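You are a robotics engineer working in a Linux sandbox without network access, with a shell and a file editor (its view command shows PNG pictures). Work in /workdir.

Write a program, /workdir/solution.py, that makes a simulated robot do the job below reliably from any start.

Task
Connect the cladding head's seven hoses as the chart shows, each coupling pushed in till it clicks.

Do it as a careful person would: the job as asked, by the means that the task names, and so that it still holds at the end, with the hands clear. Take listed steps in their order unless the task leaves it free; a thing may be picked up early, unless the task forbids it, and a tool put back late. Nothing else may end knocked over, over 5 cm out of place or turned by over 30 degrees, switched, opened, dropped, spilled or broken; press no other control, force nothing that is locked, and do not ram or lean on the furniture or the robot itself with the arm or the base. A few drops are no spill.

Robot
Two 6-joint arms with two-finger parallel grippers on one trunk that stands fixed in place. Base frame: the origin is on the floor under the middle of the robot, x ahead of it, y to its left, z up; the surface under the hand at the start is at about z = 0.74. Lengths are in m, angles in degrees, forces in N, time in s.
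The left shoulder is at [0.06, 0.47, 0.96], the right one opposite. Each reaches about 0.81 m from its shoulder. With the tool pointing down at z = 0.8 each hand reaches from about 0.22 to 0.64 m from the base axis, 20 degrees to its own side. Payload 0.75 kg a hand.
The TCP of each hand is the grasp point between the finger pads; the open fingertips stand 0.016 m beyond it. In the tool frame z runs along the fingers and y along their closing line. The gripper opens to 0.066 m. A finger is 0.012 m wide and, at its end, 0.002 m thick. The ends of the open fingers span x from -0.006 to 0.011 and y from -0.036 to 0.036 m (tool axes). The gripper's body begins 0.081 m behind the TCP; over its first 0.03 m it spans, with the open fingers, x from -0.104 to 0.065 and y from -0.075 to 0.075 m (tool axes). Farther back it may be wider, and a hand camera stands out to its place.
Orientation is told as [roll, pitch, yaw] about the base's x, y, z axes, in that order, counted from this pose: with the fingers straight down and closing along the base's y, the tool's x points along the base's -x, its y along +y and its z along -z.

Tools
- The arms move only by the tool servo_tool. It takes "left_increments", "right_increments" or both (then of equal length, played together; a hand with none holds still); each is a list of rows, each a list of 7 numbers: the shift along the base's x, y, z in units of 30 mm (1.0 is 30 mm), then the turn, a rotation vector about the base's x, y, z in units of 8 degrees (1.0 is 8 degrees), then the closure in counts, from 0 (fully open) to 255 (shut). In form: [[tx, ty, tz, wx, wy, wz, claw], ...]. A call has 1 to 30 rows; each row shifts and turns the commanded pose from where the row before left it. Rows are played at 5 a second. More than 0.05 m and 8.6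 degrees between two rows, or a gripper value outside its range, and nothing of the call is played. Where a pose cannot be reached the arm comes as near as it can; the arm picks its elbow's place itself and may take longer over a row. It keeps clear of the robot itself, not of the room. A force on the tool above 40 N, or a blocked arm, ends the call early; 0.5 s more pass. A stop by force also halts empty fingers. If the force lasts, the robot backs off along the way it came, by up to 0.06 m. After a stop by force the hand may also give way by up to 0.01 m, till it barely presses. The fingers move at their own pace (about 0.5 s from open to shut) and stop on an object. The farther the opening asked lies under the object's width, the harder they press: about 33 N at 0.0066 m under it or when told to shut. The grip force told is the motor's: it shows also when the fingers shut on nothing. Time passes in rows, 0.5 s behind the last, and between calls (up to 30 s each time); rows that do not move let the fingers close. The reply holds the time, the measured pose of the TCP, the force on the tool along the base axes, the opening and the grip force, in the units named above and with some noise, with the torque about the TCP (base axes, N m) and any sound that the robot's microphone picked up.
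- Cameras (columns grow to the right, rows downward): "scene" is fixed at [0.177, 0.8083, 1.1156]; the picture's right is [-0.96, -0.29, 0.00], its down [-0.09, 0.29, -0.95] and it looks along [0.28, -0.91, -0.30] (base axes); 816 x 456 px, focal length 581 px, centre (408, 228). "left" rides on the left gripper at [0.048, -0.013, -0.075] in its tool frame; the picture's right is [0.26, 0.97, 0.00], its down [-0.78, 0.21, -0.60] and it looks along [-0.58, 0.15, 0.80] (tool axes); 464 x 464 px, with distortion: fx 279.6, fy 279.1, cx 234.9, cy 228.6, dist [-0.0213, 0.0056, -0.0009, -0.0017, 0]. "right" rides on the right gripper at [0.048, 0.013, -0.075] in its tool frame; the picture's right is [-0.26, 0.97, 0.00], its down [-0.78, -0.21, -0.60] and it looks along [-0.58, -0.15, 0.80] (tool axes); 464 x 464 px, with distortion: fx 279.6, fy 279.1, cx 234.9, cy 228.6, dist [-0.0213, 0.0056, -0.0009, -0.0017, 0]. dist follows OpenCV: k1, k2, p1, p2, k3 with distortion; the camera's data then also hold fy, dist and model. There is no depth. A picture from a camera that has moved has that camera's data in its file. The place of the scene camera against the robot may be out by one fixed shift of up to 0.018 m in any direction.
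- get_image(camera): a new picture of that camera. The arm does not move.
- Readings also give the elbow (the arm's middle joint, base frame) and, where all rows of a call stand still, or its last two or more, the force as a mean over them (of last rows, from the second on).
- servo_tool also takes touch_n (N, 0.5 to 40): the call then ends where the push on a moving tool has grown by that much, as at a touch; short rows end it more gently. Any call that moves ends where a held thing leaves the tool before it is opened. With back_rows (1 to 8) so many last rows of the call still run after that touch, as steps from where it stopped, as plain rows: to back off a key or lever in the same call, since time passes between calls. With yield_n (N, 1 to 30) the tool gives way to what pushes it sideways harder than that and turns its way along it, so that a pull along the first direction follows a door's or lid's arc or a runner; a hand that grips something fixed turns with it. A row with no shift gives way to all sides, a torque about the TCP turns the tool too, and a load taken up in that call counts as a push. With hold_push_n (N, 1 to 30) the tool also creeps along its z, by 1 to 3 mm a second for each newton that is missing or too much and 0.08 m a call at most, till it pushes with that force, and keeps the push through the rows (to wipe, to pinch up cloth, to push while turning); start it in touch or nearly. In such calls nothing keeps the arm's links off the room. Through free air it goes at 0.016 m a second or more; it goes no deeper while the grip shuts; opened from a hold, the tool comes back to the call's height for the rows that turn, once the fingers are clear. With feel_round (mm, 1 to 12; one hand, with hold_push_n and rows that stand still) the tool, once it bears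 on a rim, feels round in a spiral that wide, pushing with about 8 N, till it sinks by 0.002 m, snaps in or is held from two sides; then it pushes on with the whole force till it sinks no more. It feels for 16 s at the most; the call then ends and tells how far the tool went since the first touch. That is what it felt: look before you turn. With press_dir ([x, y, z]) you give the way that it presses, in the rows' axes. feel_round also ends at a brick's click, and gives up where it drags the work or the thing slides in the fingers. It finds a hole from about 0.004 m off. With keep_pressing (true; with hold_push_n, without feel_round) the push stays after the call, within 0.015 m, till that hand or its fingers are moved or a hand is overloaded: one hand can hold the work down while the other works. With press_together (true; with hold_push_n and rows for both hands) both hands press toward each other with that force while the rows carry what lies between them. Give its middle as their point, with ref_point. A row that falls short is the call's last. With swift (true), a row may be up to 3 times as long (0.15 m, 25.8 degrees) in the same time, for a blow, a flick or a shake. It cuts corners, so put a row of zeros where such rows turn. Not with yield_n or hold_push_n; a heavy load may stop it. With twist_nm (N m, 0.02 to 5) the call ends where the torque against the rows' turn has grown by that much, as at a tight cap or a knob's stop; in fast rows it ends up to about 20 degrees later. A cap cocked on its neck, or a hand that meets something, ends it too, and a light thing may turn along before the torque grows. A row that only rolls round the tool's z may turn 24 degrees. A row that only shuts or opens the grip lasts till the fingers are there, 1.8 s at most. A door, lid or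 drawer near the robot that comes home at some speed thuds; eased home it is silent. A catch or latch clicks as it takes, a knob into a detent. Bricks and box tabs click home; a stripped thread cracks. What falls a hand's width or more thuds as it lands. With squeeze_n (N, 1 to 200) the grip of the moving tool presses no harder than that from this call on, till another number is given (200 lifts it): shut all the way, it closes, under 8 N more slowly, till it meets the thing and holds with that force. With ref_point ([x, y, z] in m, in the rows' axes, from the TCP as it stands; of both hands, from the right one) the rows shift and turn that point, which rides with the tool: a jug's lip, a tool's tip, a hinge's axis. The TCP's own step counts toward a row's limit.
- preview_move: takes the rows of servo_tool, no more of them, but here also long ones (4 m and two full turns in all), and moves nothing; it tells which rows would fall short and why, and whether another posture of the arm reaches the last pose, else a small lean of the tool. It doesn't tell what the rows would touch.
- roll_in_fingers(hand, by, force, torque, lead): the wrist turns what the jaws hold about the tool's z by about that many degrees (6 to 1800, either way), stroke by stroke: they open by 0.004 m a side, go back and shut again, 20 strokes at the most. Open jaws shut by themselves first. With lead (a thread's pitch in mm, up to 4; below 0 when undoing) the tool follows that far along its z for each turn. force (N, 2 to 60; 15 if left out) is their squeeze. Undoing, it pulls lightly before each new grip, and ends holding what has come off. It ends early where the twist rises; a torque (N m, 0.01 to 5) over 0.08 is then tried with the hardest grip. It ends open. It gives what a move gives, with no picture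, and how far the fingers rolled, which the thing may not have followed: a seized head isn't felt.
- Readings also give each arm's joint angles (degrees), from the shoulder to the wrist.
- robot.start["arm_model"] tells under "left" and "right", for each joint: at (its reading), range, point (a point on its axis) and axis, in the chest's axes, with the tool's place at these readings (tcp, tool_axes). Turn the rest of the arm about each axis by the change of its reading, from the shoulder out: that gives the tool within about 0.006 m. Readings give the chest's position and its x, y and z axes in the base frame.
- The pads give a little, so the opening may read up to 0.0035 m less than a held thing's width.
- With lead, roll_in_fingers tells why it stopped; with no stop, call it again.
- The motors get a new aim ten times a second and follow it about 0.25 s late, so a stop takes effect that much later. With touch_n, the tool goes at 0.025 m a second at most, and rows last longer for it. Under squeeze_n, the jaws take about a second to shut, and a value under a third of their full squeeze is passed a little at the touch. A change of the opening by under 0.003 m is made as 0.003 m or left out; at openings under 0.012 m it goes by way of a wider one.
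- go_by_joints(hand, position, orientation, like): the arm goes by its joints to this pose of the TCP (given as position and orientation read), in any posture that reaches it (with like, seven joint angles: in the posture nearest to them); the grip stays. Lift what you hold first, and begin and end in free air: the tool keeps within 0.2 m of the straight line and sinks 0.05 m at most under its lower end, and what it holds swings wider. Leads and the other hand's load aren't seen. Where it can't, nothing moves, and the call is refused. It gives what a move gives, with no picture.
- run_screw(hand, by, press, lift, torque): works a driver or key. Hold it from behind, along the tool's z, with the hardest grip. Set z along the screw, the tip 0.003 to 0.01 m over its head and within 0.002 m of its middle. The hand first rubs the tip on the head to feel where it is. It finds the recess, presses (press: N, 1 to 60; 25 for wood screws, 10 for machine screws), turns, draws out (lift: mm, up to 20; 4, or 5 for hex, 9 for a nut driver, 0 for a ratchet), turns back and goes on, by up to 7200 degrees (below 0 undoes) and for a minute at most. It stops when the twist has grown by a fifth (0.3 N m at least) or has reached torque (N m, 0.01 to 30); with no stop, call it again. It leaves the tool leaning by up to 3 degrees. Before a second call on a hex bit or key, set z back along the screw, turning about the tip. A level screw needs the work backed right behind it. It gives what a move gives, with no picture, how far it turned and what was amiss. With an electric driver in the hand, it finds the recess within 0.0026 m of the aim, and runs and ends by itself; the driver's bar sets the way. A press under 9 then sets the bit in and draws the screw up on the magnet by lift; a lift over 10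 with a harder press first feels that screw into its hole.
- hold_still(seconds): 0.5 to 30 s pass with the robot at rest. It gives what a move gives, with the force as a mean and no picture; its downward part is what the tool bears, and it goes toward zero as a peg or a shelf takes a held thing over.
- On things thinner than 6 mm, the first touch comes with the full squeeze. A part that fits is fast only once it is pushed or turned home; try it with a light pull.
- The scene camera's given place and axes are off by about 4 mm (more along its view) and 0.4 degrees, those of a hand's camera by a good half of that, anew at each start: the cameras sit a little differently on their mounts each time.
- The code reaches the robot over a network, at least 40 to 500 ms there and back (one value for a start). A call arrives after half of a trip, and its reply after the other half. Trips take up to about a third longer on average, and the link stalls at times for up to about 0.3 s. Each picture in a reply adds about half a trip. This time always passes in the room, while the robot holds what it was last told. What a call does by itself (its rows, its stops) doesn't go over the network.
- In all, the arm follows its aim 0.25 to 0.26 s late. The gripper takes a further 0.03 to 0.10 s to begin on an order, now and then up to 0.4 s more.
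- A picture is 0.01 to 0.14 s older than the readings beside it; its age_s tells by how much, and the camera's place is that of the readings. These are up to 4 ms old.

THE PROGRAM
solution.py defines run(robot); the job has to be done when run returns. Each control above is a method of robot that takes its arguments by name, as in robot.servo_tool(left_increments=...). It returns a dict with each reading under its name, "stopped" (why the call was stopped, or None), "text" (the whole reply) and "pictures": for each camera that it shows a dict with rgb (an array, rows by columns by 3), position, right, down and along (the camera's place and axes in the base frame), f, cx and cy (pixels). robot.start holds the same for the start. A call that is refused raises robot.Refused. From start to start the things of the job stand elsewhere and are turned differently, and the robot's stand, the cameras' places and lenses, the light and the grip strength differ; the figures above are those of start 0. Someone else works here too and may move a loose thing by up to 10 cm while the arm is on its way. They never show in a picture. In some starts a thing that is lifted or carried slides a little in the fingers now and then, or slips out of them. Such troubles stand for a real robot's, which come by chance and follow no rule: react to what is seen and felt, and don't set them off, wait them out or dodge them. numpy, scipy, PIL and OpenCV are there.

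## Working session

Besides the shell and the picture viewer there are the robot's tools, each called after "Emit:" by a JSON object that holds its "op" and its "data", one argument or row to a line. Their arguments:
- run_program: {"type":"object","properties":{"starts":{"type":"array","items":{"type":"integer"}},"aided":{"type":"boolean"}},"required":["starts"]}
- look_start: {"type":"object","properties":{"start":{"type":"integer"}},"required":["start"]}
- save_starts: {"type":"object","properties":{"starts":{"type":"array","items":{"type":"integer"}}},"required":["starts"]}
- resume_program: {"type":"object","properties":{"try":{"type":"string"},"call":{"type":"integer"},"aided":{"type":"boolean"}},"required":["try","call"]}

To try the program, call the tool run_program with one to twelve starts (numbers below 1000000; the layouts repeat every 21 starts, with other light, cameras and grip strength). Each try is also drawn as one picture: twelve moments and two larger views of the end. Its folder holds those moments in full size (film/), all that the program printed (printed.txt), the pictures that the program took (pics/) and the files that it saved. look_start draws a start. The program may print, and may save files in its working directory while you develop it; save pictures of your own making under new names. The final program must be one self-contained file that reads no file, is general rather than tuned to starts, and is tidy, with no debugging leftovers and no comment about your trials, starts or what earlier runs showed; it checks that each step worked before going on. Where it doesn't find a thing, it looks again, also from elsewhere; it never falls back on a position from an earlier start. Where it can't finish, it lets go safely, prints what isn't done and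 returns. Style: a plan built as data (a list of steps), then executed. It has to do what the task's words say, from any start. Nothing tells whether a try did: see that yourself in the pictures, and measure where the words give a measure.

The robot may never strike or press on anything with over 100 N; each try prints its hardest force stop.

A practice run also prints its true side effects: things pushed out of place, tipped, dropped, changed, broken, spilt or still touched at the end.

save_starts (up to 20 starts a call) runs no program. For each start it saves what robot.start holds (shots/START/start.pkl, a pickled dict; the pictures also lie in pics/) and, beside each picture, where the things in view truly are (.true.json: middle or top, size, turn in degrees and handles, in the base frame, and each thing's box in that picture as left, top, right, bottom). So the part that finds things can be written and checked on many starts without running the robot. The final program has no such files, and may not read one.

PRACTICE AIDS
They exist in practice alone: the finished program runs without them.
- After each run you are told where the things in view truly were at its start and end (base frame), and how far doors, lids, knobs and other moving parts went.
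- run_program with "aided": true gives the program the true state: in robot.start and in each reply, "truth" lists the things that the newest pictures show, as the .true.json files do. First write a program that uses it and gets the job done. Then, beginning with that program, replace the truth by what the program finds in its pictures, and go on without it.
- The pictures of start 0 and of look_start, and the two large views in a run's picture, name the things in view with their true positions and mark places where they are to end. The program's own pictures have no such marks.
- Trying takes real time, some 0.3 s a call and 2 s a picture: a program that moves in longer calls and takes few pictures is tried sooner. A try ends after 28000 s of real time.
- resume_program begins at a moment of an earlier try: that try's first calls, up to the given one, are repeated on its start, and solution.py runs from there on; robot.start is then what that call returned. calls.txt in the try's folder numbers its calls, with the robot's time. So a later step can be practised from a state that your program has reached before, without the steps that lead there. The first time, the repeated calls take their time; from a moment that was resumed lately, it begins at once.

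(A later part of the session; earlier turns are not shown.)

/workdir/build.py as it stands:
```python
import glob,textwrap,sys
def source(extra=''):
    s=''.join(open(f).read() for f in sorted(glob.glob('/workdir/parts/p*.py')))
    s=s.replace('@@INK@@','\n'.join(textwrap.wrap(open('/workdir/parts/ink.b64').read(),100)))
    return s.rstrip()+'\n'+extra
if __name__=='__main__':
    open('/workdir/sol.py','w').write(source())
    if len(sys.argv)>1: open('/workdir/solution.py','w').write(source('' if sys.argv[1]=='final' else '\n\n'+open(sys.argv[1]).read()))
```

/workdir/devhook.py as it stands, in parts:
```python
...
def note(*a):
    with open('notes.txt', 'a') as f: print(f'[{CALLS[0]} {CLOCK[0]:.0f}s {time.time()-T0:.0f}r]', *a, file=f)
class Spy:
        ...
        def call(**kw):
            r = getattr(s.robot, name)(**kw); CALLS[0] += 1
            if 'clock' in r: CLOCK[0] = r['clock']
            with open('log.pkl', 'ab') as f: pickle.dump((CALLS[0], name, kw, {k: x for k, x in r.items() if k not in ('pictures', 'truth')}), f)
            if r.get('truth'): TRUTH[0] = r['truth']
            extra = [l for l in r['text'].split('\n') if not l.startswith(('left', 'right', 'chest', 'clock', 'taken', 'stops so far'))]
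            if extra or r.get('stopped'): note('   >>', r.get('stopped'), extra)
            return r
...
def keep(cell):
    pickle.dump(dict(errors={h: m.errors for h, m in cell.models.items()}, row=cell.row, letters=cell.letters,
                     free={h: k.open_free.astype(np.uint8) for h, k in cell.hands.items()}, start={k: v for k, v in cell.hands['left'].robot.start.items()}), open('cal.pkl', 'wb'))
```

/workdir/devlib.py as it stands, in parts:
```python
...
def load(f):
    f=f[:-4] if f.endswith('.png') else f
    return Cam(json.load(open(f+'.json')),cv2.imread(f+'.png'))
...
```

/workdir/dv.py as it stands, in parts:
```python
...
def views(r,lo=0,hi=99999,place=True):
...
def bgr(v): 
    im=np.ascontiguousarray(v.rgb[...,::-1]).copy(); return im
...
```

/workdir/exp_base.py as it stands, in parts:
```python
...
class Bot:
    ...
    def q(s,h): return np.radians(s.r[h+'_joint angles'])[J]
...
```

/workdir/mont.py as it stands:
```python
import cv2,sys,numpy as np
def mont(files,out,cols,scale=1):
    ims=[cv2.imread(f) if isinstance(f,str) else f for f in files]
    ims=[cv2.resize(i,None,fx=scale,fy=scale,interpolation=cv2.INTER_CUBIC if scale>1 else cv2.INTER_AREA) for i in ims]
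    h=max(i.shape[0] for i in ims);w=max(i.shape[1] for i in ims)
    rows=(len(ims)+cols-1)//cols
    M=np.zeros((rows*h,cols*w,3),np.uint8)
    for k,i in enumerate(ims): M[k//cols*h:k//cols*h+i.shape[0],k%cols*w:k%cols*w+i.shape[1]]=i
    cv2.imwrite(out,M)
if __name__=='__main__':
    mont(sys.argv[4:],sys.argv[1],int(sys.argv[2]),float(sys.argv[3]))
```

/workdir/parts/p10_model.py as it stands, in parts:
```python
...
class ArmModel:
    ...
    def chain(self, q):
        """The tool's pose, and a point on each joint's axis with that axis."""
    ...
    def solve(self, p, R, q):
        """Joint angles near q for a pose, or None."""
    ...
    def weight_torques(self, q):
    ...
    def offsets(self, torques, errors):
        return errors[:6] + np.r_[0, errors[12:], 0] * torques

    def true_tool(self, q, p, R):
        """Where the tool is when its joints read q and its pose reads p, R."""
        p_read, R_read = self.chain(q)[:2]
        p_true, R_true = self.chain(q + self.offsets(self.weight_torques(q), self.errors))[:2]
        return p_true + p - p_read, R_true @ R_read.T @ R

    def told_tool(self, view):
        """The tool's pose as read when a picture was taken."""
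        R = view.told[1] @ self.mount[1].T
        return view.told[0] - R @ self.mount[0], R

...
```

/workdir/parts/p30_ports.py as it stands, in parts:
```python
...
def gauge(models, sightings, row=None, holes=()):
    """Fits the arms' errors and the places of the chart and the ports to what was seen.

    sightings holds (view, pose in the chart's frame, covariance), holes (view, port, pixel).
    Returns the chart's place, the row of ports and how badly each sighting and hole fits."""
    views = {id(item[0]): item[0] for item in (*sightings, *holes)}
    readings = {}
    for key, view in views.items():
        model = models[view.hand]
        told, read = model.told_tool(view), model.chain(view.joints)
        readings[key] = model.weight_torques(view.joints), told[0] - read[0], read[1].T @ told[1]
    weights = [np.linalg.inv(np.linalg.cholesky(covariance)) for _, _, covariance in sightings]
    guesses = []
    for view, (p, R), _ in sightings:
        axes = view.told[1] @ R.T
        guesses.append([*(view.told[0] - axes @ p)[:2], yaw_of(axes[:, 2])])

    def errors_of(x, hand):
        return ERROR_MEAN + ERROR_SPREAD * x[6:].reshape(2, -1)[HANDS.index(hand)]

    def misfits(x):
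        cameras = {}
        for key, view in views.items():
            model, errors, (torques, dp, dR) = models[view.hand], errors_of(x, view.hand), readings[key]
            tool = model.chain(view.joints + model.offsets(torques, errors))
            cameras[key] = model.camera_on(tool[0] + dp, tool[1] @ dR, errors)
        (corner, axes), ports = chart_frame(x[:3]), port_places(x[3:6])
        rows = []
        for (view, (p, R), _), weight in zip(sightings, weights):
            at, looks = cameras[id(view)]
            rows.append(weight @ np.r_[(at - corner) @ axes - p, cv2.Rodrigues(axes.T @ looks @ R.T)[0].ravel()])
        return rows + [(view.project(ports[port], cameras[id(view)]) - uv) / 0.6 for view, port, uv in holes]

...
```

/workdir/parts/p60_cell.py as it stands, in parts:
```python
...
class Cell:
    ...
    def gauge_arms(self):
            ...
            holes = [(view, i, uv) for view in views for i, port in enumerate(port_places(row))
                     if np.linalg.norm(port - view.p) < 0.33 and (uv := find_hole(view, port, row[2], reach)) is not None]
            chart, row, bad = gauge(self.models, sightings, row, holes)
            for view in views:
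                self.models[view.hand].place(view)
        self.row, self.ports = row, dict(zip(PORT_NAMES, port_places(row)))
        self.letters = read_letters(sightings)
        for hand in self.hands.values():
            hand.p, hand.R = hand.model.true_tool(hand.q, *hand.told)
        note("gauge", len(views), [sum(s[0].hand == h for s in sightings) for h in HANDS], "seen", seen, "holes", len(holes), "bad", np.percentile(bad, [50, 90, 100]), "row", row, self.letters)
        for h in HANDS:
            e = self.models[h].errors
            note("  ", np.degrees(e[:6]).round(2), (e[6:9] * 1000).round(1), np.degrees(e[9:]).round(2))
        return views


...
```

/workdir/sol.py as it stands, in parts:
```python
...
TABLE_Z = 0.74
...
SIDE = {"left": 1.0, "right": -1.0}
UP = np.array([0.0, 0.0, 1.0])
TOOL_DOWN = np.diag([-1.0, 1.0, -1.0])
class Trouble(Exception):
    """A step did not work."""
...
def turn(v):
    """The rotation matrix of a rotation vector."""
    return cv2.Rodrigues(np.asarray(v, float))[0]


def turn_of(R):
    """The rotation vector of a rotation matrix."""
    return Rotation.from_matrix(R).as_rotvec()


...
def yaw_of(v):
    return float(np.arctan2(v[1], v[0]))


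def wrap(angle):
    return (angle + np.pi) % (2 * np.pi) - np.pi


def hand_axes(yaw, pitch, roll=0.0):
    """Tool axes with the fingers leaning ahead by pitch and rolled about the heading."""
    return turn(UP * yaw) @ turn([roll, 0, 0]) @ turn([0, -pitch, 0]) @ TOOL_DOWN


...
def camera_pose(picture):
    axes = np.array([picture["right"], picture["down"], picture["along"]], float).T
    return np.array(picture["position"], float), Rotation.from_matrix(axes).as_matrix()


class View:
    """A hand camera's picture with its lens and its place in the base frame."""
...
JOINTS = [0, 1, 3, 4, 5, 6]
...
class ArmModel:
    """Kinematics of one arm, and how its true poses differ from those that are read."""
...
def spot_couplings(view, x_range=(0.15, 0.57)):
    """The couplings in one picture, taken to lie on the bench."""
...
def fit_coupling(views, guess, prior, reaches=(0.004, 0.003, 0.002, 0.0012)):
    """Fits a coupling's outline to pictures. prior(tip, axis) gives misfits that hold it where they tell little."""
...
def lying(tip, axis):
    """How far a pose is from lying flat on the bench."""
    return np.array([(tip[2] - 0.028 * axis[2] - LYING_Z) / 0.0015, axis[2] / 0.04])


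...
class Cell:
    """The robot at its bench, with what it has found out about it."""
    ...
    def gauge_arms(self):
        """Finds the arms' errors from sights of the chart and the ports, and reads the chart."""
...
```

```bash
cd /workdir && mkdir -p old && cp -r parts old/parts_v1 && mv c?.py exp?.py exp_base.py explib.py t_blk*.py t_k*.py kin.py devlib.py old/ && python3 - <<'E'
import re
s=open('parts/p10_model.py').read()
a=s.index('    def true_tool(self'); 
s=s[:a]+'''    def true_tool(self, q):
        """Where the tool is when its joints read q."""
        return self.chain(q + self.offsets(self.weight_torques(q), self.errors))[:2]

    def refined(self, q, p, R):
        """Joint readings with the digits that the tool's pose adds to them."""
        fine = self.solve(p, R, q)
        return q if fine is None else fine

    def camera_on(self, p, R, errors):
        return p + R @ (self.mount[0] + errors[6:9]), R @ turn(errors[9:12]) @ self.mount[1]

    def place(self, view):
        """Gives a view the true poses of its tool and its camera."""
        view.tool = self.true_tool(view.joints)
        view.p, view.R = self.camera_on(*view.tool, self.errors)
        return view

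    def view(self, picture, hand, q):
        p, R = camera_pose(picture)
        R = R @ self.mount[1].T
        return self.place(View(picture, hand, self.refined(q, p - R @ self.mount[0], R)))

    def jacobian(self, q):
        at, _, points, axes = self.chain(q)
        return np.vstack([np.cross(axes, at - points).T, axes.T])


'''
open('parts/p10_model.py','w').write(s)
s=open('parts/p30_ports.py').read()
s=s.replace('''    readings = {}
    for key, view in views.items():
        model = models[view.hand]
        told, read = model.told_tool(view), model.chain(view.joints)
        readings[key] = model.weight_torques(view.joints), told[0] - read[0], read[1].T @ told[1]
''','''    torques = {key: models[view.hand].weight_torques(view.joints) for key, view in views.items()}
''')
s=s.replace('''            model, errors, (torques, dp, dR) = models[view.hand], errors_of(x, view.hand), readings[key]
            tool = model.chain(view.joints + model.offsets(torques, errors))
            cameras[key] = model.camera_on(tool[0] + dp, tool[1] @ dR, errors)
''','''            model, errors = models[view.hand], errors_of(x, view.hand)
            tool = model.chain(view.joints + model.offsets(torques[key], errors))
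            cameras[key] = model.camera_on(*tool[:2], errors)
''')
open('parts/p30_ports.py','w').write(s)
E
python3 - <<'E'
import pickle,numpy as np
s=pickle.load(open('/workdir/shots/0/start.pkl','rb'))
print({k:v for k,v in s['pictures']['left'].items() if k!='rgb'}); print(s['arm_model']['left'])
E
cat runs/010_start20/calls.txt | head -5; ls runs/008_start0/pics | head -80 | tr '\n' ' '
```

```text
{'position': array([0.2749, 0.1327, 1.1281]), 'right': array([-0.2528,  0.9674,  0.015 ]), 'down': array([0.7813, 0.1951, 0.593 ]), 'along': array([ 0.5706,  0.1616, -0.8052]), 'f': 279.6, 'cx': 234.9, 'cy': 228.6, 'fy': 279.1, 'dist': array([-0.0213,  0.0056, -0.0009, -0.0017,  0.    ]), 'model': 'radial', 'age_s': 0.038}
{'at': [51.07, 12.1, 0.0, 75.6, -0.01, 93.27, 50.89], 'range': [[-175.0, 175.0], [-104.0, 70.0], [0.0, 0.0], [2.0, 178.0], [-175.0, 175.0], [-105.0, 126.0], [-175.0, 175.0]], 'point': [[0.06, 0.47, -0.048], [0.06, 0.47, 0.0], [0.06, 0.47, 0.0], [0.1361, 0.3758, 0.2809], [0.2617, 0.2204, 0.2889], [0.3245, 0.1426, 0.2929], [0.3234, 0.144, 0.1882]], 'axis': [[0.0, 0.0, -1.0], [0.7779, 0.6284, 0.0], [0.0, 0.0, 0.0], [0.7779, 0.6284, 0.0], [-0.6279, 0.7772, -0.0402], [0.7779, 0.6284, 0.0001], [0.0105, -0.0132, 0.9999]], 'slides': [False, False, False, False, False, False, False], 'tcp': [0.3225, 0.1453, 0.0932], 'tool_axes': [[-1.0, 0.0022, 0.0098], [0.0023, 0.9999, 0.0131], [-0.0097, 0.0132, -0.9999]]}
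1 2.2 s servo_tool
2 3.4 s servo_tool
3 3.5 s get_image
4 5.5 s servo_tool
5 5.5 s get_image
000_left.json 000_left.png 000_right.json 000_right.png 000_scene.json 000_scene.png 003_left.json 003_left.png 006_left.json 006_left.png 008_left.json 008_left.png 011_left.json 011_left.png 013_left.json 013_left.png 016_left.json 016_left.png 018_left.json 018_left.png 022_right.json 022_right.png 024_right.json 024_right.png 027_right.json 027_right.png 029_right.json 029_right.png 032_right.json 032_right.png 034_right.json 034_right.png 037_right.json 037_right.png 040_scene.json 040_scene.png 042_left.json 042_left.png 049_left.json 049_left.png 051_left.json 051_left.png 057_left.json 057_left.png 063_left.json 063_left.png 068_left.json 068_left.png 074_left.json 074_left.png 080_left.json 080_left.png 082_left.json 082_left.png 083_scene.json 083_scene.png 086_left.json 086_left.png 087_scene.json 087_scene.png 092_left.json 092_left.png 098_left.json 098_left.png 104_left.json 104_left.png 110_left.json 110_left.png 115_left.json 115_left.png 121_left.json 121_left.png 127_left.json 127_left.png 132_left.json 132_left.png 133_left.json 133_left.png 134_scene.json 134_scene.png 
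```

```bash
cd /workdir && cat > parts/p50_hand.py <<'E'
# ---------------------------------------------------------------- the hands

OPEN, SHUT = 0.066, 0.0
# How far each joint trails its command through friction, and how stiff it is (N m a radian).
SLACK = np.radians([0.1, 0.7, 0.35, 0.15, 0.15, 0.15])
STIFFNESS = np.array([70.0, 250.0, 330.0, 65.0, 115.0, 18.0])
NO_FORCE = np.zeros(3)


class Hand:
    """One arm. Its poses are true ones, with the gauged errors taken out."""

    def __init__(self, robot, name):
        self.robot, self.name, self.side = robot, name, SIDE[name]
        self.model = ArmModel(robot.start, name)
        self.opening = OPEN
        self.open_free = None
        self.slack = np.zeros(6)
        self.heard = ""
        self.take_readings(robot.start)
        self.aim = self.told

    def take_readings(self, reply):
        angles = Rotation.from_euler("xyz", reply[f"{self.name}_orientation"], degrees=True)
        self.told = np.array(reply[f"{self.name}_position"]), angles.as_matrix() @ TOOL_DOWN
        self.q = self.model.refined(np.radians(reply[f"{self.name}_joint angles"])[JOINTS], *self.told)
        self.p, self.R = self.model.true_tool(self.q)
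        self.force = np.array(reply[f"{self.name}_force"])
        self.width = reply[f"{self.name}_gripper_width"]
        self.stopped = reply.get("stopped")
        self.heard += str(reply.get("heard") or "")

    def look(self):
        view = self.model.view(self.robot.get_image(camera=self.name)["pictures"][self.name], self.name, self.q)
        if self.open_free is not None and self.opening == OPEN:
            view.free = self.open_free
        return view

    def posture(self, p, R, near=None):
        """The joint readings that put the tool at a pose with the wrist bent forward, or None."""
        model = self.model
        for seed in (near, model.seed(p, R)):
            q = None if seed is None else model.solve(p, R, seed)
            if q is not None and q[4] > 0:
                return q - model.offsets(model.weight_torques(q), model.errors)
        return None

    def easy_posture(self, p, R):
        """As posture, but only well within the arm's reach."""
        q, model = self.posture(p, R), self.model
        if q is None or q[4] < 0.2 or (np.abs(q - model.limits.T) < 0.06).any():
            return None
        return q if np.linalg.norm(model.chain(q)[2][4] - model.points[1]) < 0.585 else None

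    def send(self, steps, **options):
        """Plays steps (shift, turn) of the command, a row to each."""
        claw = int(round(255 * (1 - self.opening / OPEN)))
        rows = []
        for shift, spin in steps:
            n = int(max(np.linalg.norm(shift) / 0.048, np.linalg.norm(spin) / 0.146)) + 1
            rows += [[*map(float, shift / n / 0.03), *map(float, np.degrees(spin) / n / 8), claw]] * n
            self.aim = self.aim[0] + shift, turn(spin) @ self.aim[1]
        for i in range(0, len(rows), 30):
            self.take_readings(self.robot.servo_tool(**{f"{self.name}_increments": rows[i:i + 30]}, **options))
            if self.stopped:
                self.aim, self.slack = self.told, np.zeros(6)
                break

    def play(self, postures, push=NO_FORCE, **options):
        """Goes through postures, a row to each, and presses harder by push on the way."""
        give = self.model.jacobian(self.q)[:3].T @ push / STIFFNESS
        poses, last = [self.model.chain(self.q + self.slack)], self.q
        for i, q in enumerate(postures):
            self.slack = np.clip(self.slack + 4 * (q - last), -SLACK, SLACK)
            poses.append(self.model.chain(q + self.slack + give * (i + 1) / len(postures)))
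            last = q
        self.send([(b[0] - a[0], turn_of(b[1] @ a[1].T)) for a, b in zip(poses, poses[1:])], **options)

    def travel(self, postures, speed=0.2, **options):
        """Goes through postures, turning the joints evenly from one to the next."""
        path, last = [], self.q
        for q in postures:
            if q is None:
                raise Trouble("a place is out of reach")
            (p0, R0), (p1, R1) = self.model.chain(last)[:2], self.model.chain(q)[:2]
            n = int(max(np.linalg.norm(p1 - p0) / (0.2 * speed), np.linalg.norm(turn_of(R1 @ R0.T)) / 0.12,
                        np.abs(q - last).max() / 0.2)) + 1
            path += [last + (q - last) * (i + 1) / n for i in range(n)]
            last = q
        self.play(path, **options)

    def step(self, p, R, push=NO_FORCE, rows=1, **options):
        """Goes straight to a pose nearby."""
        spin, path = turn_of(R @ self.R.T), [self.q]
        for share in np.arange(1, rows + 1) / rows:
            path.append(self.posture(self.p + share * (p - self.p), turn(share * spin) @ self.R, path[-1]))
            if path[-1] is None:
                raise Trouble("a place is out of reach")
        self.play(path[1:], push, **options)

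    def settle(self, p, R, within=0.001, tries=3):
        """Works the tool up to a pose against the joints' friction."""
        for _ in range(tries):
            if np.linalg.norm(p - self.p) < within and np.linalg.norm(turn_of(R @ self.R.T)) < 15 * within:
                break
            self.step(p, R)

    def lead(self):
        """How far the command is ahead of the tool."""
        return self.aim[0] - self.told[0], turn_of(self.aim[1] @ self.told[1].T)

    def ease(self, lead):
        """Takes the push off by giving the command the lead that it had in free air."""
        shift, spin = self.lead()
        self.send([((lead[0] - shift) / 2, (lead[1] - spin) / 2)] * 2)

    def grip(self, opening):
        self.opening = opening
        self.send([(np.zeros(3), np.zeros(3))])


E
sed -i 's/hand.p, hand.R = hand.model.true_tool(hand.q, \*hand.told)/hand.p, hand.R = hand.model.true_tool(hand.q)/' parts/p60_cell.py
python3 build.py && python3 - <<'E'
import sys; sys.path.insert(0,'/workdir')
from dv import *
V=views('010_start20',0,32); ims=[]
for i in (0,6,7,12):
    im=bgr(V[i]); im[V[i].free==0]=im[V[i].free==0]//2+np.array([0,0,100],np.uint8); ims.append(im)
mont(ims,'/workdir/tmp/a.png',4,0.7)
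E
```

```text
(no output)
```

View /workdir/tmp/a.png

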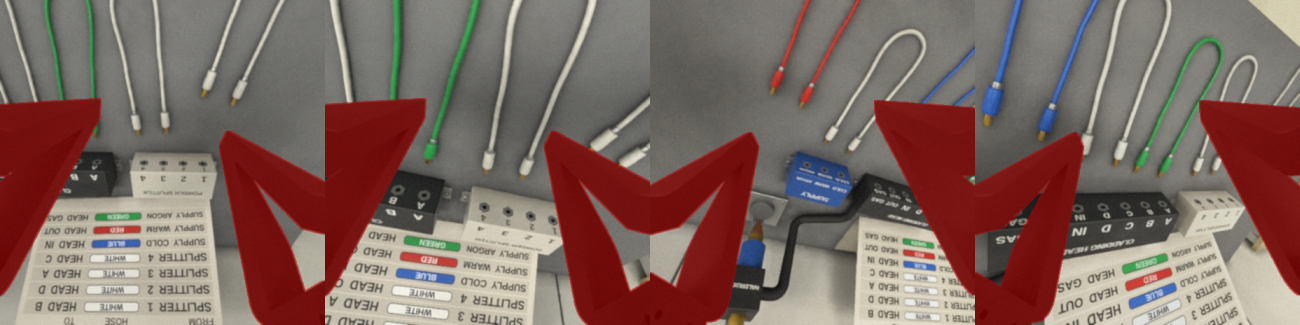

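```bash
cd /workdir && python3 - <<'E'
import json,glob
for s in (0,5,13):
    seen={}
    for f in glob.glob(f'shots/{s}/pics/*.true.json'):
        d=json.load(open(f)); d=d if isinstance(d,list) else d.get('things',d)
        for t in d:
            if 'hose' not in t['name']: seen[t['name']]={k:v for k,v in t.items() if k not in('name','box')}
    print(s,seen)
E
python3 - <<'E'
import sys; sys.path.insert(0,'/workdir')
from dv import *
V=views('010_start20',0,32); ims=[]
for i in (7,8,9,13): ims.append(bgr(V[i])[::-1,::-1])
mont(ims,'/workdir/tmp/a.png',4,0.8)
E
```

```text
0 {}
5 {}
13 {}
```

View /workdir/tmp/a.png

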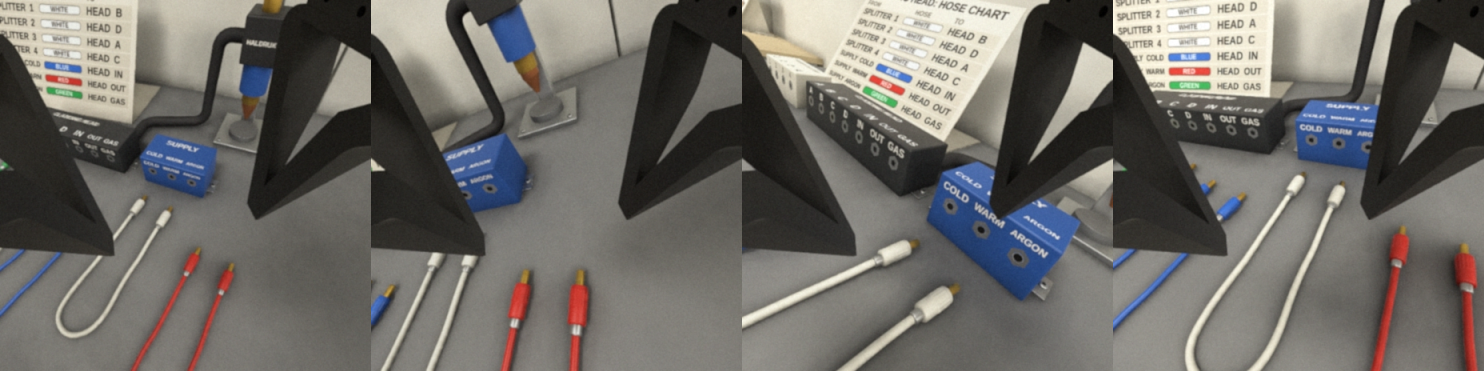

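```bash
cd /workdir && cat > explib.py <<'E'
exec(open('/workdir/devhook.py').read())
HOLD=0.030
def grip_pose(hand,c,opening=0.03,hold=HOLD):
    held=c.at(hold)
    for pitch,roll in itertools.product((15,21,9,27),(0,10,-10)):
        R=hand_axes(yaw_of(c.axis),np.radians(pitch),np.radians(roll))
        ends=np.array([[x,y*(opening/2+0.002),0.016] for x in (-0.0018,0.0086) for y in (-1,1)])@R.T
        z=max(TABLE_Z,held[2]-0.0085)+0.0012-ends[:,2].min()
        p=held+R[:,2]*(z-held[2])/R[2,2]
        if hand.easy_posture(p,R) is not None: return p,R
class X:
    def __init__(s,robot):
        s.robot=Spy(robot); s.cell=Cell(s.robot); s.views=s.cell.gauge_arms(); keep(s.cell); s.h=s.cell.call('left')
    def scene(s,tag=''):
        s.robot.get_image(camera='scene')
        if TRUTH[0]:
            T=[t for t in TRUTH[0] if 'coupling' in t['name'] and t['centre'][1]>0.15]
            note(tag,'hand',s.h.p,[(np.round(t['centre'],3).tolist(),round(np.degrees(wrap(np.radians(t['yaw']+90))))) for t in T])
    def over(s,x,y,z=0.93):
        h=s.h; h.opening=OPEN; h.travel([h.posture(np.array([x,y,z]),hand_axes(0,0))]); v=h.look(); return v,spot_couplings(v)
    def pick(s,c):
        h=s.h; h.opening=OPEN; p,R=grip_pose(h,c)
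        h.travel([h.posture(p-0.09*R[:,2]+0.04*R[:,1]*h.side*np.sign(R[1,1]),R)]); v1=h.look(); c=min(spot_couplings(v1),key=c.gap); c=fit_coupling([v1],c,lying); p,R=grip_pose(h,c)
        h.travel([h.posture(p-0.04*R[:,2],R)]); v2=h.look(); c=fit_coupling([v1,v2],c,lambda t,a:lying(t,a)*0.2); note('fit',c.tip,c.axis,c.score); p,R=grip_pose(h,c)
        h.opening=0.03
        for d in (0.016,0.006,0): h.step(p-d*R[:,2],R,rows=2); note('  down',((h.p+d*R[:,2]-p)*1000).round(1),h.force)
        h.grip(SHUT); note('shut',h.width); v=h.look(); s.R=R
        h.travel([h.posture(h.p+UP*0.03,R)])
    def go(s,*pts,speed=0.12):
        h=s.h; h.travel([h.posture(np.array(p[:3]),hand_axes(np.radians(p[3]),np.radians(p[4]),np.radians(p[5]) if len(p)>5 else 0)) for p in pts],speed)
E
cat > exp6.py <<'E'
exec(open('/workdir/explib.py').read())
def run(robot):
    x=X(robot); h=x.h
    v,C=x.over(0.38,0.33); c=max(C,key=lambda c:c.tip[1]); x.scene('start'); x.pick(c); x.scene('lifted')
    y=h.p[1]
    x.go((0.45,y+0.12,0.79,0,15)); x.scene('side 0.12')
    x.go((0.45,y+0.2,0.79,0,15)); x.scene('side 0.2')
    x.go((0.45,0.47,0.95,0,15),(0.45,0.47,1.16,0,40)); x.scene('hang')
    x.go((0.42,0.47,1.09,0,35)); x.scene('touch')
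    x.go((0.47,0.45,1.0,0,25)); x.scene('a')
    x.go((0.5,0.42,0.9,0,15)); x.scene('b')
    x.go((0.5,0.40,0.79,0,15)); x.scene('c')
    x.go((0.45,0.47,0.95,0,15),(0.45,0.53,1.16,0,40)); x.scene('hang')
    x.go((0.45,0.53,1.09,0,35)); x.scene('touch')
    x.go((0.42,0.45,1.0,0,25)); x.scene('a')
    x.go((0.42,0.38,0.9,0,15)); x.scene('b')
    x.go((0.5,0.32,0.79,0,15)); x.scene('c')
    x.go((0.45,0.32,0.763,0,15)); h.grip(0.03); x.go((0.45,0.32,0.9,0,15)); x.scene('released')
E
python3 build.py exp6.py
```

```text
(no output)
```

Emit:
{"op": "run_program", "data": {
  "starts": [0,20],
  "aided": true
}}

```text
start 0: the program ran to its end; ended at 92 s after 73 calls; force stops 0; side effects: none; picture: runs/011_start0/film.png
truly, at the start (base frame, m): white hose middle [0.355, 0.31, 0.744]; white hose coupling middle [0.48, 0.326, 0.747], turned -95.0 degrees; white hose coupling middle [0.475, 0.272, 0.747], turned -95.0 degrees; white hose middle [0.382, 0.116, 0.748]; white hose coupling middle [0.43, 0.228, 0.747], turned -33.0 degrees; white hose coupling middle [0.443, 0.222, 0.747], turned -21.0 degrees; white hose middle [0.331, 0.006, 0.744]; white hose coupling middle [0.45, -0.034, 0.747], turned -121.0 degrees; white hose coupling middle [0.423, -0.081, 0.747], turned -121.0 degrees; white hose middle [0.352, -0.303, 0.744]; white hose coupling middle [0.462, -0.249, 0.747], turned -70.0 degrees; white hose coupling middle [0.48, -0.299, 0.747], turned -70.0 degrees; blue hose middle [0.29, -0.142, 0.744]; blue hose coupling middle [0.415, -0.136, 0.747], turned -100.0 degrees; blue hose coupling middle [0.406, -0.189, 0.747], turned -100.0 degrees; red hose middle [0.274, -0.379, 0.744]
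truly, at the end (base frame, m): white hose middle [0.34, 0.314, 0.746]; white hose coupling middle [0.458, 0.324, 0.747], turned -90.0 degrees; white hose coupling middle [0.401, 0.422, 0.747], turned -25.0 degrees; white hose middle [0.382, 0.116, 0.748]; white hose coupling middle [0.43, 0.228, 0.747], turned -33.0 degrees; white hose coupling middle [0.443, 0.222, 0.747], turned -21.0 degrees; white hose middle [0.331, 0.006, 0.744]; white hose coupling middle [0.45, -0.034, 0.747], turned -121.0 degrees; white hose coupling middle [0.423, -0.081, 0.747], turned -121.0 degrees; white hose middle [0.352, -0.303, 0.744]; white hose coupling middle [0.462, -0.249, 0.747], turned -70.0 degrees; white hose coupling middle [0.48, -0.299, 0.747], turned -70.0 degrees; blue hose middle [0.29, -0.142, 0.744]; blue hose coupling middle [0.415, -0.136, 0.747], turned -100.0 degrees; blue hose coupling middle [0.406, -0.189, 0.747], turned -100.0 degrees; red hose middle [0.274, -0.379, 0.744]

start 20: the program ran to its end; ended at 81 s after 73 calls; force stops 0; side effects: none; picture: runs/011_start20/film.png
truly, at the start (base frame, m): white hose middle [0.287, 0.423, 0.744]; white hose coupling middle [0.413, 0.418, 0.747], turned -105.0 degrees; white hose coupling middle [0.399, 0.366, 0.747], turned -105.0 degrees; white hose middle [0.35, 0.258, 0.744]; white hose coupling middle [0.469, 0.297, 0.747], turned -84.0 degrees; white hose coupling middle [0.475, 0.243, 0.747], turned -84.0 degrees; white hose middle [0.338, 0.046, 0.744]; white hose coupling middle [0.463, 0.066, 0.747], turned -93.0 degrees; white hose coupling middle [0.459, 0.012, 0.747], turned -93.0 degrees; white hose middle [0.359, -0.169, 0.744]; white hose coupling middle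 [0.484, -0.154, 0.747], turned -96.0 degrees; white hose coupling middle [0.478, -0.208, 0.747], turned -96.0 degrees; blue hose middle [0.308, -0.042, 0.744]; blue hose coupling middle [0.434, -0.039, 0.747], turned -101.0 degrees; blue hose coupling middle [0.424, -0.092, 0.747], turned -101.0 degrees; red hose middle [0.3, -0.294, 0.744]
truly, at the end (base frame, m): white hose middle [0.345, 0.31, 0.749]; white hose coupling middle [0.463, 0.319, 0.747], turned -91.0 degrees; white hose coupling middle [0.407, 0.418, 0.747], turned -26.0 degrees; white hose middle [0.35, 0.258, 0.744]; white hose coupling middle [0.469, 0.294, 0.747], turned -86.0 degrees; white hose coupling middle [0.475, 0.243, 0.747], turned -84.0 degrees; white hose middle [0.338, 0.046, 0.744]; white hose coupling middle [0.463, 0.066, 0.747], turned -93.0 degrees; white hose coupling middle [0.459, 0.012, 0.747], turned -93.0 degrees; white hose middle [0.359, -0.169, 0.744]; white hose coupling middle [0.484, -0.154, 0.747], turned -96.0 degrees; white hose coupling middle [0.478, -0.208, 0.747], turned -96.0 degrees; blue hose middle [0.308, -0.042, 0.744]; blue hose coupling middle [0.434, -0.039, 0.747], turned -101.0 degrees; blue hose coupling middle [0.424, -0.092, 0.747], turned -101.0 degrees; red hose middle [0.3, -0.294, 0.744]
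```

```bash
cd /workdir && cut -c1-260 runs/011_start20/notes.txt | tail -n +4; python3 - <<'E'
import glob,cv2
from mont import mont
F=sorted(glob.glob('/workdir/runs/011_start20/pics/*scene.png'))[1:]
mont([cv2.imread(f)[60:,130:680] for f in F[2:]],'/workdir/tmp/a.png',4,0.7)
E
```

```text
[34 42s 37r] start hand [0.3766 0.3315 0.9263] [([0.413, 0.418, 0.747], -15), ([0.399, 0.366, 0.747], -15), ([0.469, 0.297, 0.747], 6), ([0.475, 0.243, 0.747], 6)]
[38 45s 40r] fit [0.4326 0.4159 0.747 ] [ 0.9686 -0.2473 -0.0269] 0.9540290832519531
[39 46s 40r]   down [-0.2  0.7 -1.5] [-1.   0.3  1.8]
[40 47s 41r]   down [ 0.1 -0.7  0.4] [-1.4  0.   0.4]
[41 48s 42r]   down [ 0.2 -0.7  0.2] [-1.4 -0.5  1. ]
[42 50s 43r] shut 0.0126
[45 50s 45r] lifted hand [0.4032 0.4243 0.7893] [([0.415, 0.419, 0.778], -14), ([0.399, 0.365, 0.747], -14), ([0.469, 0.297, 0.747], 6), ([0.475, 0.243, 0.747], 6)]
[47 52s 49r] side 0.12 hand [0.4477 0.5419 0.7887] [([0.461, 0.539, 0.776], 0), ([0.404, 0.363, 0.747], -42), ([0.469, 0.297, 0.747], 6), ([0.475, 0.243, 0.747], 6)]
[49 54s 51r] side 0.2 hand [0.4507 0.6233 0.7883] [([0.465, 0.62, 0.776], 0), ([0.401, 0.419, 0.747], -51), ([0.469, 0.297, 0.747], 6), ([0.475, 0.243, 0.747], 6)]
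[51 58s 59r] hang hand [0.4555 0.4722 1.1607] [([0.472, 0.47, 1.156], 1), ([0.363, 0.475, 0.776], -155), ([0.469, 0.297, 0.747], 6), ([0.475, 0.243, 0.747], 6)]
[53 60s 62r] touch hand [0.4179 0.4694 1.0921] [([0.434, 0.467, 1.085], 0), ([0.368, 0.434, 0.76], -117), ([0.469, 0.297, 0.747], 6), ([0.475, 0.243, 0.747], 6)]
[55 62s 65r] a hand [0.4693 0.4523 0.9963] [([0.484, 0.449, 0.987], 0), ([0.38, 0.421, 0.76], -50), ([0.469, 0.297, 0.747], 6), ([0.475, 0.243, 0.747], 6)]
[57 63s 68r] b hand [0.4979 0.4197 0.8999] [([0.511, 0.416, 0.889], 0), ([0.434, 0.43, 0.755], 15), ([0.469, 0.297, 0.747], 6), ([0.475, 0.243, 0.747], 6)]
[59 65s 72r] c hand [0.4986 0.4005 0.7915] [([0.511, 0.397, 0.779], 0), ([0.508, 0.441, 0.747], 33), ([0.469, 0.297, 0.747], 6), ([0.475, 0.243, 0.747], 6)]
[61 70s 79r] hang hand [0.4559 0.5279 1.1606] [([0.473, 0.525, 1.156], 0), ([0.372, 0.528, 0.775], -156), ([0.469, 0.297, 0.747], 6), ([0.475, 0.243, 0.747], 6)]
[63 71s 82r] touch hand [0.4501 0.5316 1.0885] [([0.467, 0.529, 1.082], 0), ([0.385, 0.478, 0.76], -123), ([0.469, 0.297, 0.747], 6), ([0.475, 0.243, 0.747], 6)]
[65 73s 86r] a hand [0.4187 0.4494 1.0007] [([0.433, 0.447, 0.991], 0), ([0.388, 0.455, 0.756], -31), ([0.469, 0.297, 0.747], 6), ([0.475, 0.243, 0.747], 6)]
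[67 75s 90r] b hand [0.4165 0.3811 0.9005] [([0.429, 0.378, 0.889], 0), ([0.392, 0.445, 0.748], 34), ([0.469, 0.297, 0.747], 6), ([0.475, 0.243, 0.747], 6)]
[69 77s 94r] c hand [0.4987 0.3215 0.7887] [([0.51, 0.318, 0.777], 0), ([0.402, 0.443, 0.747], 85), ([0.469, 0.297, 0.747], 6), ([0.475, 0.243, 0.747], 6)]
[73 81s 99r] released hand [0.451  0.3184 0.899 ] [([0.463, 0.319, 0.747], -1), ([0.407, 0.418, 0.747], 64), ([0.469, 0.294, 0.747], 4), ([0.475, 0.243, 0.747], 6)]
```

View /workdir/tmp/a.png

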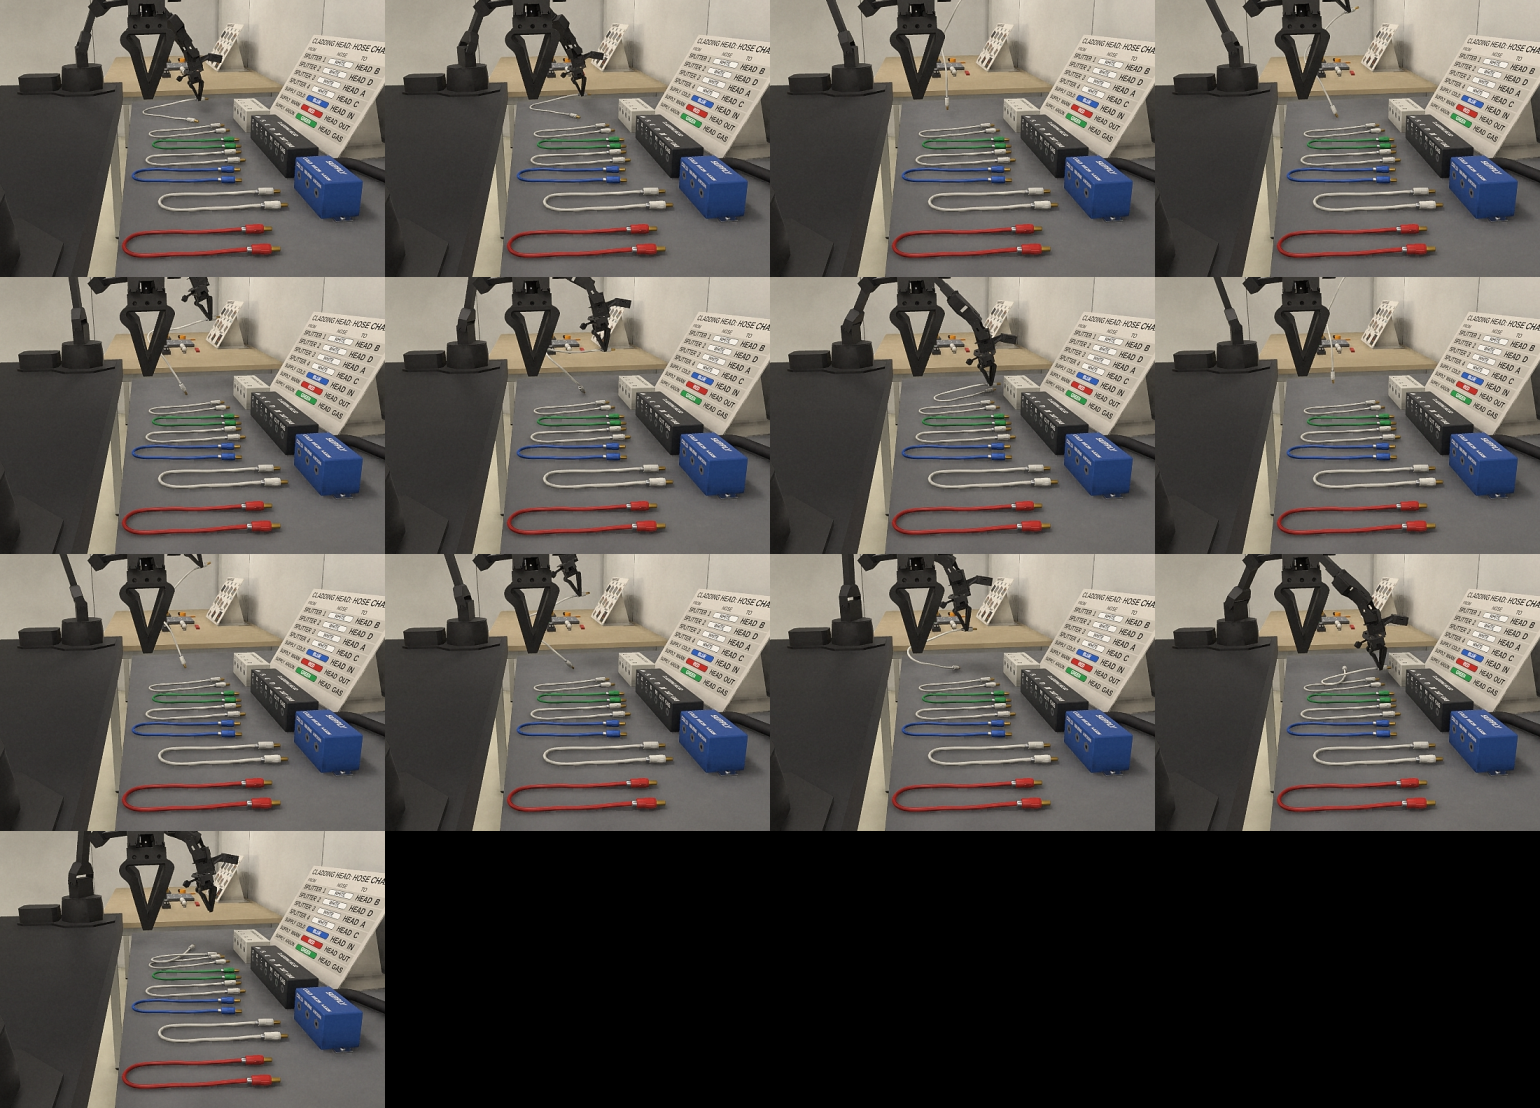

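```bash
cd /workdir && cat > exp7.py <<'E'
exec(open('/workdir/explib.py').read())
def run(robot):
    x=X(robot); h=x.h
    v,C=x.over(0.38,0.33); C=sorted(C,key=lambda c:-c.tip[1]); which=int(x.cell.row[1]>0.33); note('end',which); x.pick(C[which]); P=0.36
    def rep(tag):
        x.robot.get_image(camera='scene'); T=[t for t in TRUTH[0] if 'coupling' in t['name']][:2]
        t=max(T,key=lambda t:np.linalg.norm(t['centre']-h.p)); note(tag,(np.array(t['centre'])-[0,P,0]).round(3),round(np.degrees(wrap(np.radians(t['yaw']+90)))))
    paths={'A':[(0.40,.20,1.16,0,40),(0.40,.2,1.09,0,35),(0.38,.10,1.0,0,25),(0.38,.03,0.9,0,15),(0.42,0,0.82,0,15)],
     'A2':[(0.36,.16,1.16,0,40),(0.36,.16,1.09,0,35),(0.35,.08,1.0,0,25),(0.37,.02,0.9,0,15),(0.42,0,0.82,0,15)],
     'B':[(0.36,.22,1.16,50,40),(0.36,.22,1.09,50,35),(0.35,.12,1.0,50,25),(0.38,.04,0.9,30,15),(0.43,0,0.82,10,15)],
     'D':[(0.40,.20,1.16,0,40),(0.40,.17,1.09,0,35),(0.40,.03,1.02,0,25),(0.41,-.03,0.93,0,15),(0.43,-0.02,0.82,0,15)],
     'E':[(0.36,.18,1.16,-20,40),(0.37,.15,1.09,-20,35),(0.42,.06,1.02,-20,25),(0.46,0.01,0.93,-10,15),(0.48,0,0.84,0,15)],
     'F':[(0.38,.14,1.16,-20,40),(0.38,.12,1.09,-20,35),(0.38,.03,1.0,-10,25),(0.39,-0.02,0.9,0,15),(0.43,-0.02,0.82,0,15)]}
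    for name,path in paths.items():
        pts=[(a,P+b,c,d,e) for a,b,c,d,e in path]
        x.go((0.42,P+0.1,0.95,0,15),pts[0],speed=0.2); rep(name+' hang')
        x.go(*pts[1:4],speed=0.15); rep('   mid'); x.go(pts[4],(0.49,P,0.80,0,15),(0.52,P,0.815,0,15)); rep('   end')
E
python3 build.py exp7.py; python3 - <<'E'
import json,glob
for s in range(21):
    T=[]
    for f in glob.glob(f'/workdir/shots/{s}/pics/*scene.true.json'):
        d=json.load(open(f)); d=d if isinstance(d,list) else d.get('things',d)
        print(s,[(t['name'][0],round(t['centre'][1],2)) for t in d if t['name'].endswith('hose')],end='; ')
E
```

```text
0 [('w', 0.31), ('w', 0.12), ('w', 0.01), ('w', -0.3), ('b', -0.14), ('r', -0.38)]; 1 [('w', 0.32), ('w', 0.24), ('w', 0.02), ('w', -0.17), ('b', -0.07), ('r', -0.31)]; 2 [('w', 0.4), ('w', 0.33), ('w', 0.06), ('w', -0.17), ('b', -0.03), ('r', -0.31)]; 3 [('w', 0.37), ('w', 0.28), ('w', 0.07), ('w', -0.06), ('b', -0.03), ('r', -0.24)]; 4 [('w', 0.36), ('w', 0.17), ('w', -0.07), ('w', -0.16), ('b', -0.16), ('r', -0.42)]; 5 [('w', 0.26), ('w', 0.15), ('w', -0.14), ('w', -0.34), ('b', -0.15), ('r', -0.41)]; 6 [('w', 0.17), ('w', 0.21), ('w', -0.07), ('w', -0.27), ('b', -0.17), ('r', -0.35)]; 7 [('w', 0.35), ('w', 0.07), ('w', -0.12), ('w', -0.36), ('b', -0.2), ('r', -0.47)]; 8 [('w', 0.34), ('w', 0.19), ('w', 0.07), ('w', -0.22), ('b', -0.03), ('r', -0.23)]; 9 [('w', 0.39), ('w', 0.27), ('w', 0.01), ('w', -0.11), ('b', 0.01), ('r', -0.23)]; 10 [('w', 0.27), ('w', 0.17), ('w', -0.11), ('w', -0.38), ('b', -0.27), ('r', -0.47)]; 11 [('w', 0.27), ('w', 0.2), ('w', -0.06), ('w', -0.17), ('b', -0.03), ('r', -0.35)]; 12 [('w', 0.32), ('w', 0.25), ('w', -0.07), ('w', -0.2), ('b', -0.19), ('r', -0.26)]; 13 [('w', 0.32), ('w', 0.23), ('w', -0.07), ('w', -0.31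), ('b', -0.24), ('r', -0.34)]; 14 [('w', 0.33), ('w', 0.27), ('w', 0.03), ('w', -0.18), ('b', -0.1), ('r', -0.4)]; 15 [('w', 0.34), ('w', 0.25), ('w', -0.01), ('w', -0.22), ('b', -0.08), ('r', -0.37)]; 16 [('w', 0.28), ('w', 0.19), ('w', 0.03), ('w', -0.19), ('b', -0.07), ('r', -0.4)]; 17 [('w', 0.27), ('w', 0.24), ('w', 0.04), ('w', -0.22), ('b', -0.09), ('r', -0.45)]; 18 [('w', 0.46), ('w', 0.29), ('w', -0.01), ('w', -0.25), ('b', -0.17), ('r', -0.33)]; 19 [('w', 0.41), ('w', 0.33), ('w', 0.11), ('w', -0.06), ('b', 0.04), ('r', -0.2)]; 20 [('w', 0.42), ('w', 0.26), ('w', 0.05), ('w', -0.17), ('b', -0.04), ('r', -0.29)]; 
```

Emit:
{"op": "run_program", "data": {
  "starts": [0,20],
  "aided": true
}}

```text
start 0: the program ran to its end; ended at 116 s after 79 calls; force stops 0; side effects: hs white a is still touched; picture: runs/012_start0/film.png
truly, at the start (base frame, m): white hose middle [0.355, 0.31, 0.744]; white hose coupling middle [0.48, 0.326, 0.747], turned -95.0 degrees; white hose coupling middle [0.475, 0.272, 0.747], turned -95.0 degrees; white hose middle [0.382, 0.116, 0.748]; white hose coupling middle [0.43, 0.228, 0.747], turned -33.0 degrees; white hose coupling middle [0.443, 0.222, 0.747], turned -21.0 degrees; white hose middle [0.331, 0.006, 0.744]; white hose coupling middle [0.45, -0.034, 0.747], turned -121.0 degrees; white hose coupling middle [0.423, -0.081, 0.747], turned -121.0 degrees; white hose middle [0.352, -0.303, 0.744]; white hose coupling middle [0.462, -0.249, 0.747], turned -70.0 degrees; white hose coupling middle [0.48, -0.299, 0.747], turned -70.0 degrees; blue hose middle [0.29, -0.142, 0.744]; blue hose coupling middle [0.415, -0.136, 0.747], turned -100.0 degrees; blue hose coupling middle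 [0.406, -0.189, 0.747], turned -100.0 degrees; red hose middle [0.274, -0.379, 0.744]
truly, at the end (base frame, m): white hose middle [0.406, 0.344, 0.758]; white hose coupling middle [0.525, 0.361, 0.801], turned -90.0 degrees; white hose coupling middle [0.398, 0.468, 0.747], turned 10.0 degrees; white hose middle [0.382, 0.116, 0.748]; white hose coupling middle [0.43, 0.228, 0.747], turned -33.0 degrees; white hose coupling middle [0.443, 0.222, 0.747], turned -21.0 degrees; white hose middle [0.331, 0.006, 0.744]; white hose coupling middle [0.45, -0.034, 0.747], turned -121.0 degrees; white hose coupling middle [0.423, -0.081, 0.747], turned -121.0 degrees; white hose middle [0.352, -0.303, 0.744]; white hose coupling middle [0.462, -0.249, 0.747], turned -70.0 degrees; white hose coupling middle [0.48, -0.299, 0.747], turned -70.0 degrees; blue hose middle [0.29, -0.142, 0.744]; blue hose coupling middle [0.415, -0.136, 0.747], turned -100.0 degrees; blue hose coupling middle [0.406, -0.189, 0.747], turned -100.0 degrees; red hose middle [0.274, -0.379, 0.744]

start 20: the program ran to its end; ended at 105 s after 79 calls; force stops 0; side effects: hs white b is still touched; picture: runs/012_start20/film.png
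truly, at the start (base frame, m): white hose middle [0.287, 0.423, 0.744]; white hose coupling middle [0.413, 0.418, 0.747], turned -105.0 degrees; white hose coupling middle [0.399, 0.366, 0.747], turned -105.0 degrees; white hose middle [0.35, 0.258, 0.744]; white hose coupling middle [0.469, 0.297, 0.747], turned -84.0 degrees; white hose coupling middle [0.475, 0.243, 0.747], turned -84.0 degrees; white hose middle [0.338, 0.046, 0.744]; white hose coupling middle [0.463, 0.066, 0.747], turned -93.0 degrees; white hose coupling middle [0.459, 0.012, 0.747], turned -93.0 degrees; white hose middle [0.359, -0.169, 0.744]; white hose coupling middle [0.484, -0.154, 0.747], turned -96.0 degrees; white hose coupling middle [0.478, -0.208, 0.747], turned -96.0 degrees; blue hose middle [0.308, -0.042, 0.744]; blue hose coupling middle [0.434, -0.039, 0.747], turned -101.0 degrees; blue hose coupling middle [0.424, -0.092, 0.747], turned -101.0 degrees; red hose middle [0.3, -0.294, 0.744]
truly, at the end (base frame, m): white hose middle [0.361, 0.366, 0.759]; white hose coupling middle [0.351, 0.52, 0.747], turned -12.0 degrees; white hose coupling middle [0.519, 0.354, 0.793], turned -90.0 degrees; white hose middle [0.35, 0.258, 0.744]; white hose coupling middle [0.469, 0.297, 0.747], turned -84.0 degrees; white hose coupling middle [0.475, 0.243, 0.747], turned -84.0 degrees; white hose middle [0.338, 0.046, 0.744]; white hose coupling middle [0.463, 0.066, 0.747], turned -93.0 degrees; white hose coupling middle [0.459, 0.012, 0.747], turned -93.0 degrees; white hose middle [0.359, -0.169, 0.744]; white hose coupling middle [0.484, -0.154, 0.747], turned -96.0 degrees; white hose coupling middle [0.478, -0.208, 0.747], turned -96.0 degrees; blue hose middle [0.308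, -0.042, 0.744]; blue hose coupling middle [0.434, -0.039, 0.747], turned -101.0 degrees; blue hose coupling middle [0.424, -0.092, 0.747], turned -101.0 degrees; red hose middle [0.3, -0.294, 0.744]
```

```bash
cd /workdir && paste <(grep -v "^\[30\|down\|fit" runs/012_start0/notes.txt | cut -d']' -f2- | cut -c1-45 | awk '{printf "%-48s\n",$0}') <(grep -v "^\[30\|down\|fit" runs/012_start20/notes.txt| cut -d']' -f2-)
```

```text
 end 0                                          	 end 1
 shut 0.0126                                    	 shut 0.0126
 A hang [0.313 0.21  0.774] -160                	 A hang [0.326 0.21  0.777] 144
    mid [0.336 0.13  0.748] 42                  	    mid [0.336 0.2   0.748] 63
    end [0.378 0.114 0.747] 107                 	    end [0.342 0.194 0.747] 82
 A2 hang [0.253 0.167 0.775] -171               	 A2 hang [0.285 0.137 0.783] 147
    mid [0.291 0.117 0.749] 61                  	    mid [0.313 0.171 0.748] 61
    end [0.389 0.114 0.747] 102                 	    end [0.32  0.169 0.747] 88
 B hang [0.309 0.172 0.771] -114                	 B hang [0.308 0.168 0.782] -166
    mid [0.337 0.104 0.748] 65                  	    mid [0.314 0.179 0.747] 70
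    end [0.376 0.11  0.747] 108                 	    end [0.321 0.175 0.747] 89
 D hang [0.285 0.227 0.774] -179                	 D hang [0.363 0.183 0.779] 143
    mid [0.361 0.062 0.749] 41                  	    mid [0.349 0.157 0.748] 78
    end [0.465 0.091 0.747] 72                  	    end [0.356 0.155 0.747] 76
 E hang [0.256 0.237 0.774] 164                 	 E hang [0.284 0.201 0.782] 126
    mid [0.381 0.109 0.751] 35                  	    mid [0.341 0.199 0.748] 92
    end [0.503 0.058 0.747] 49                  	    end [0.346 0.195 0.747] 82
 F hang [0.275 0.191 0.774] 164                 	 F hang [0.33  0.127 0.779] 124
    mid [0.321 0.082 0.748] 60                  	    mid [0.344 0.162 0.747] 60
    end [0.398 0.108 0.747] 100                 	    end [0.351 0.16  0.747] 78
```

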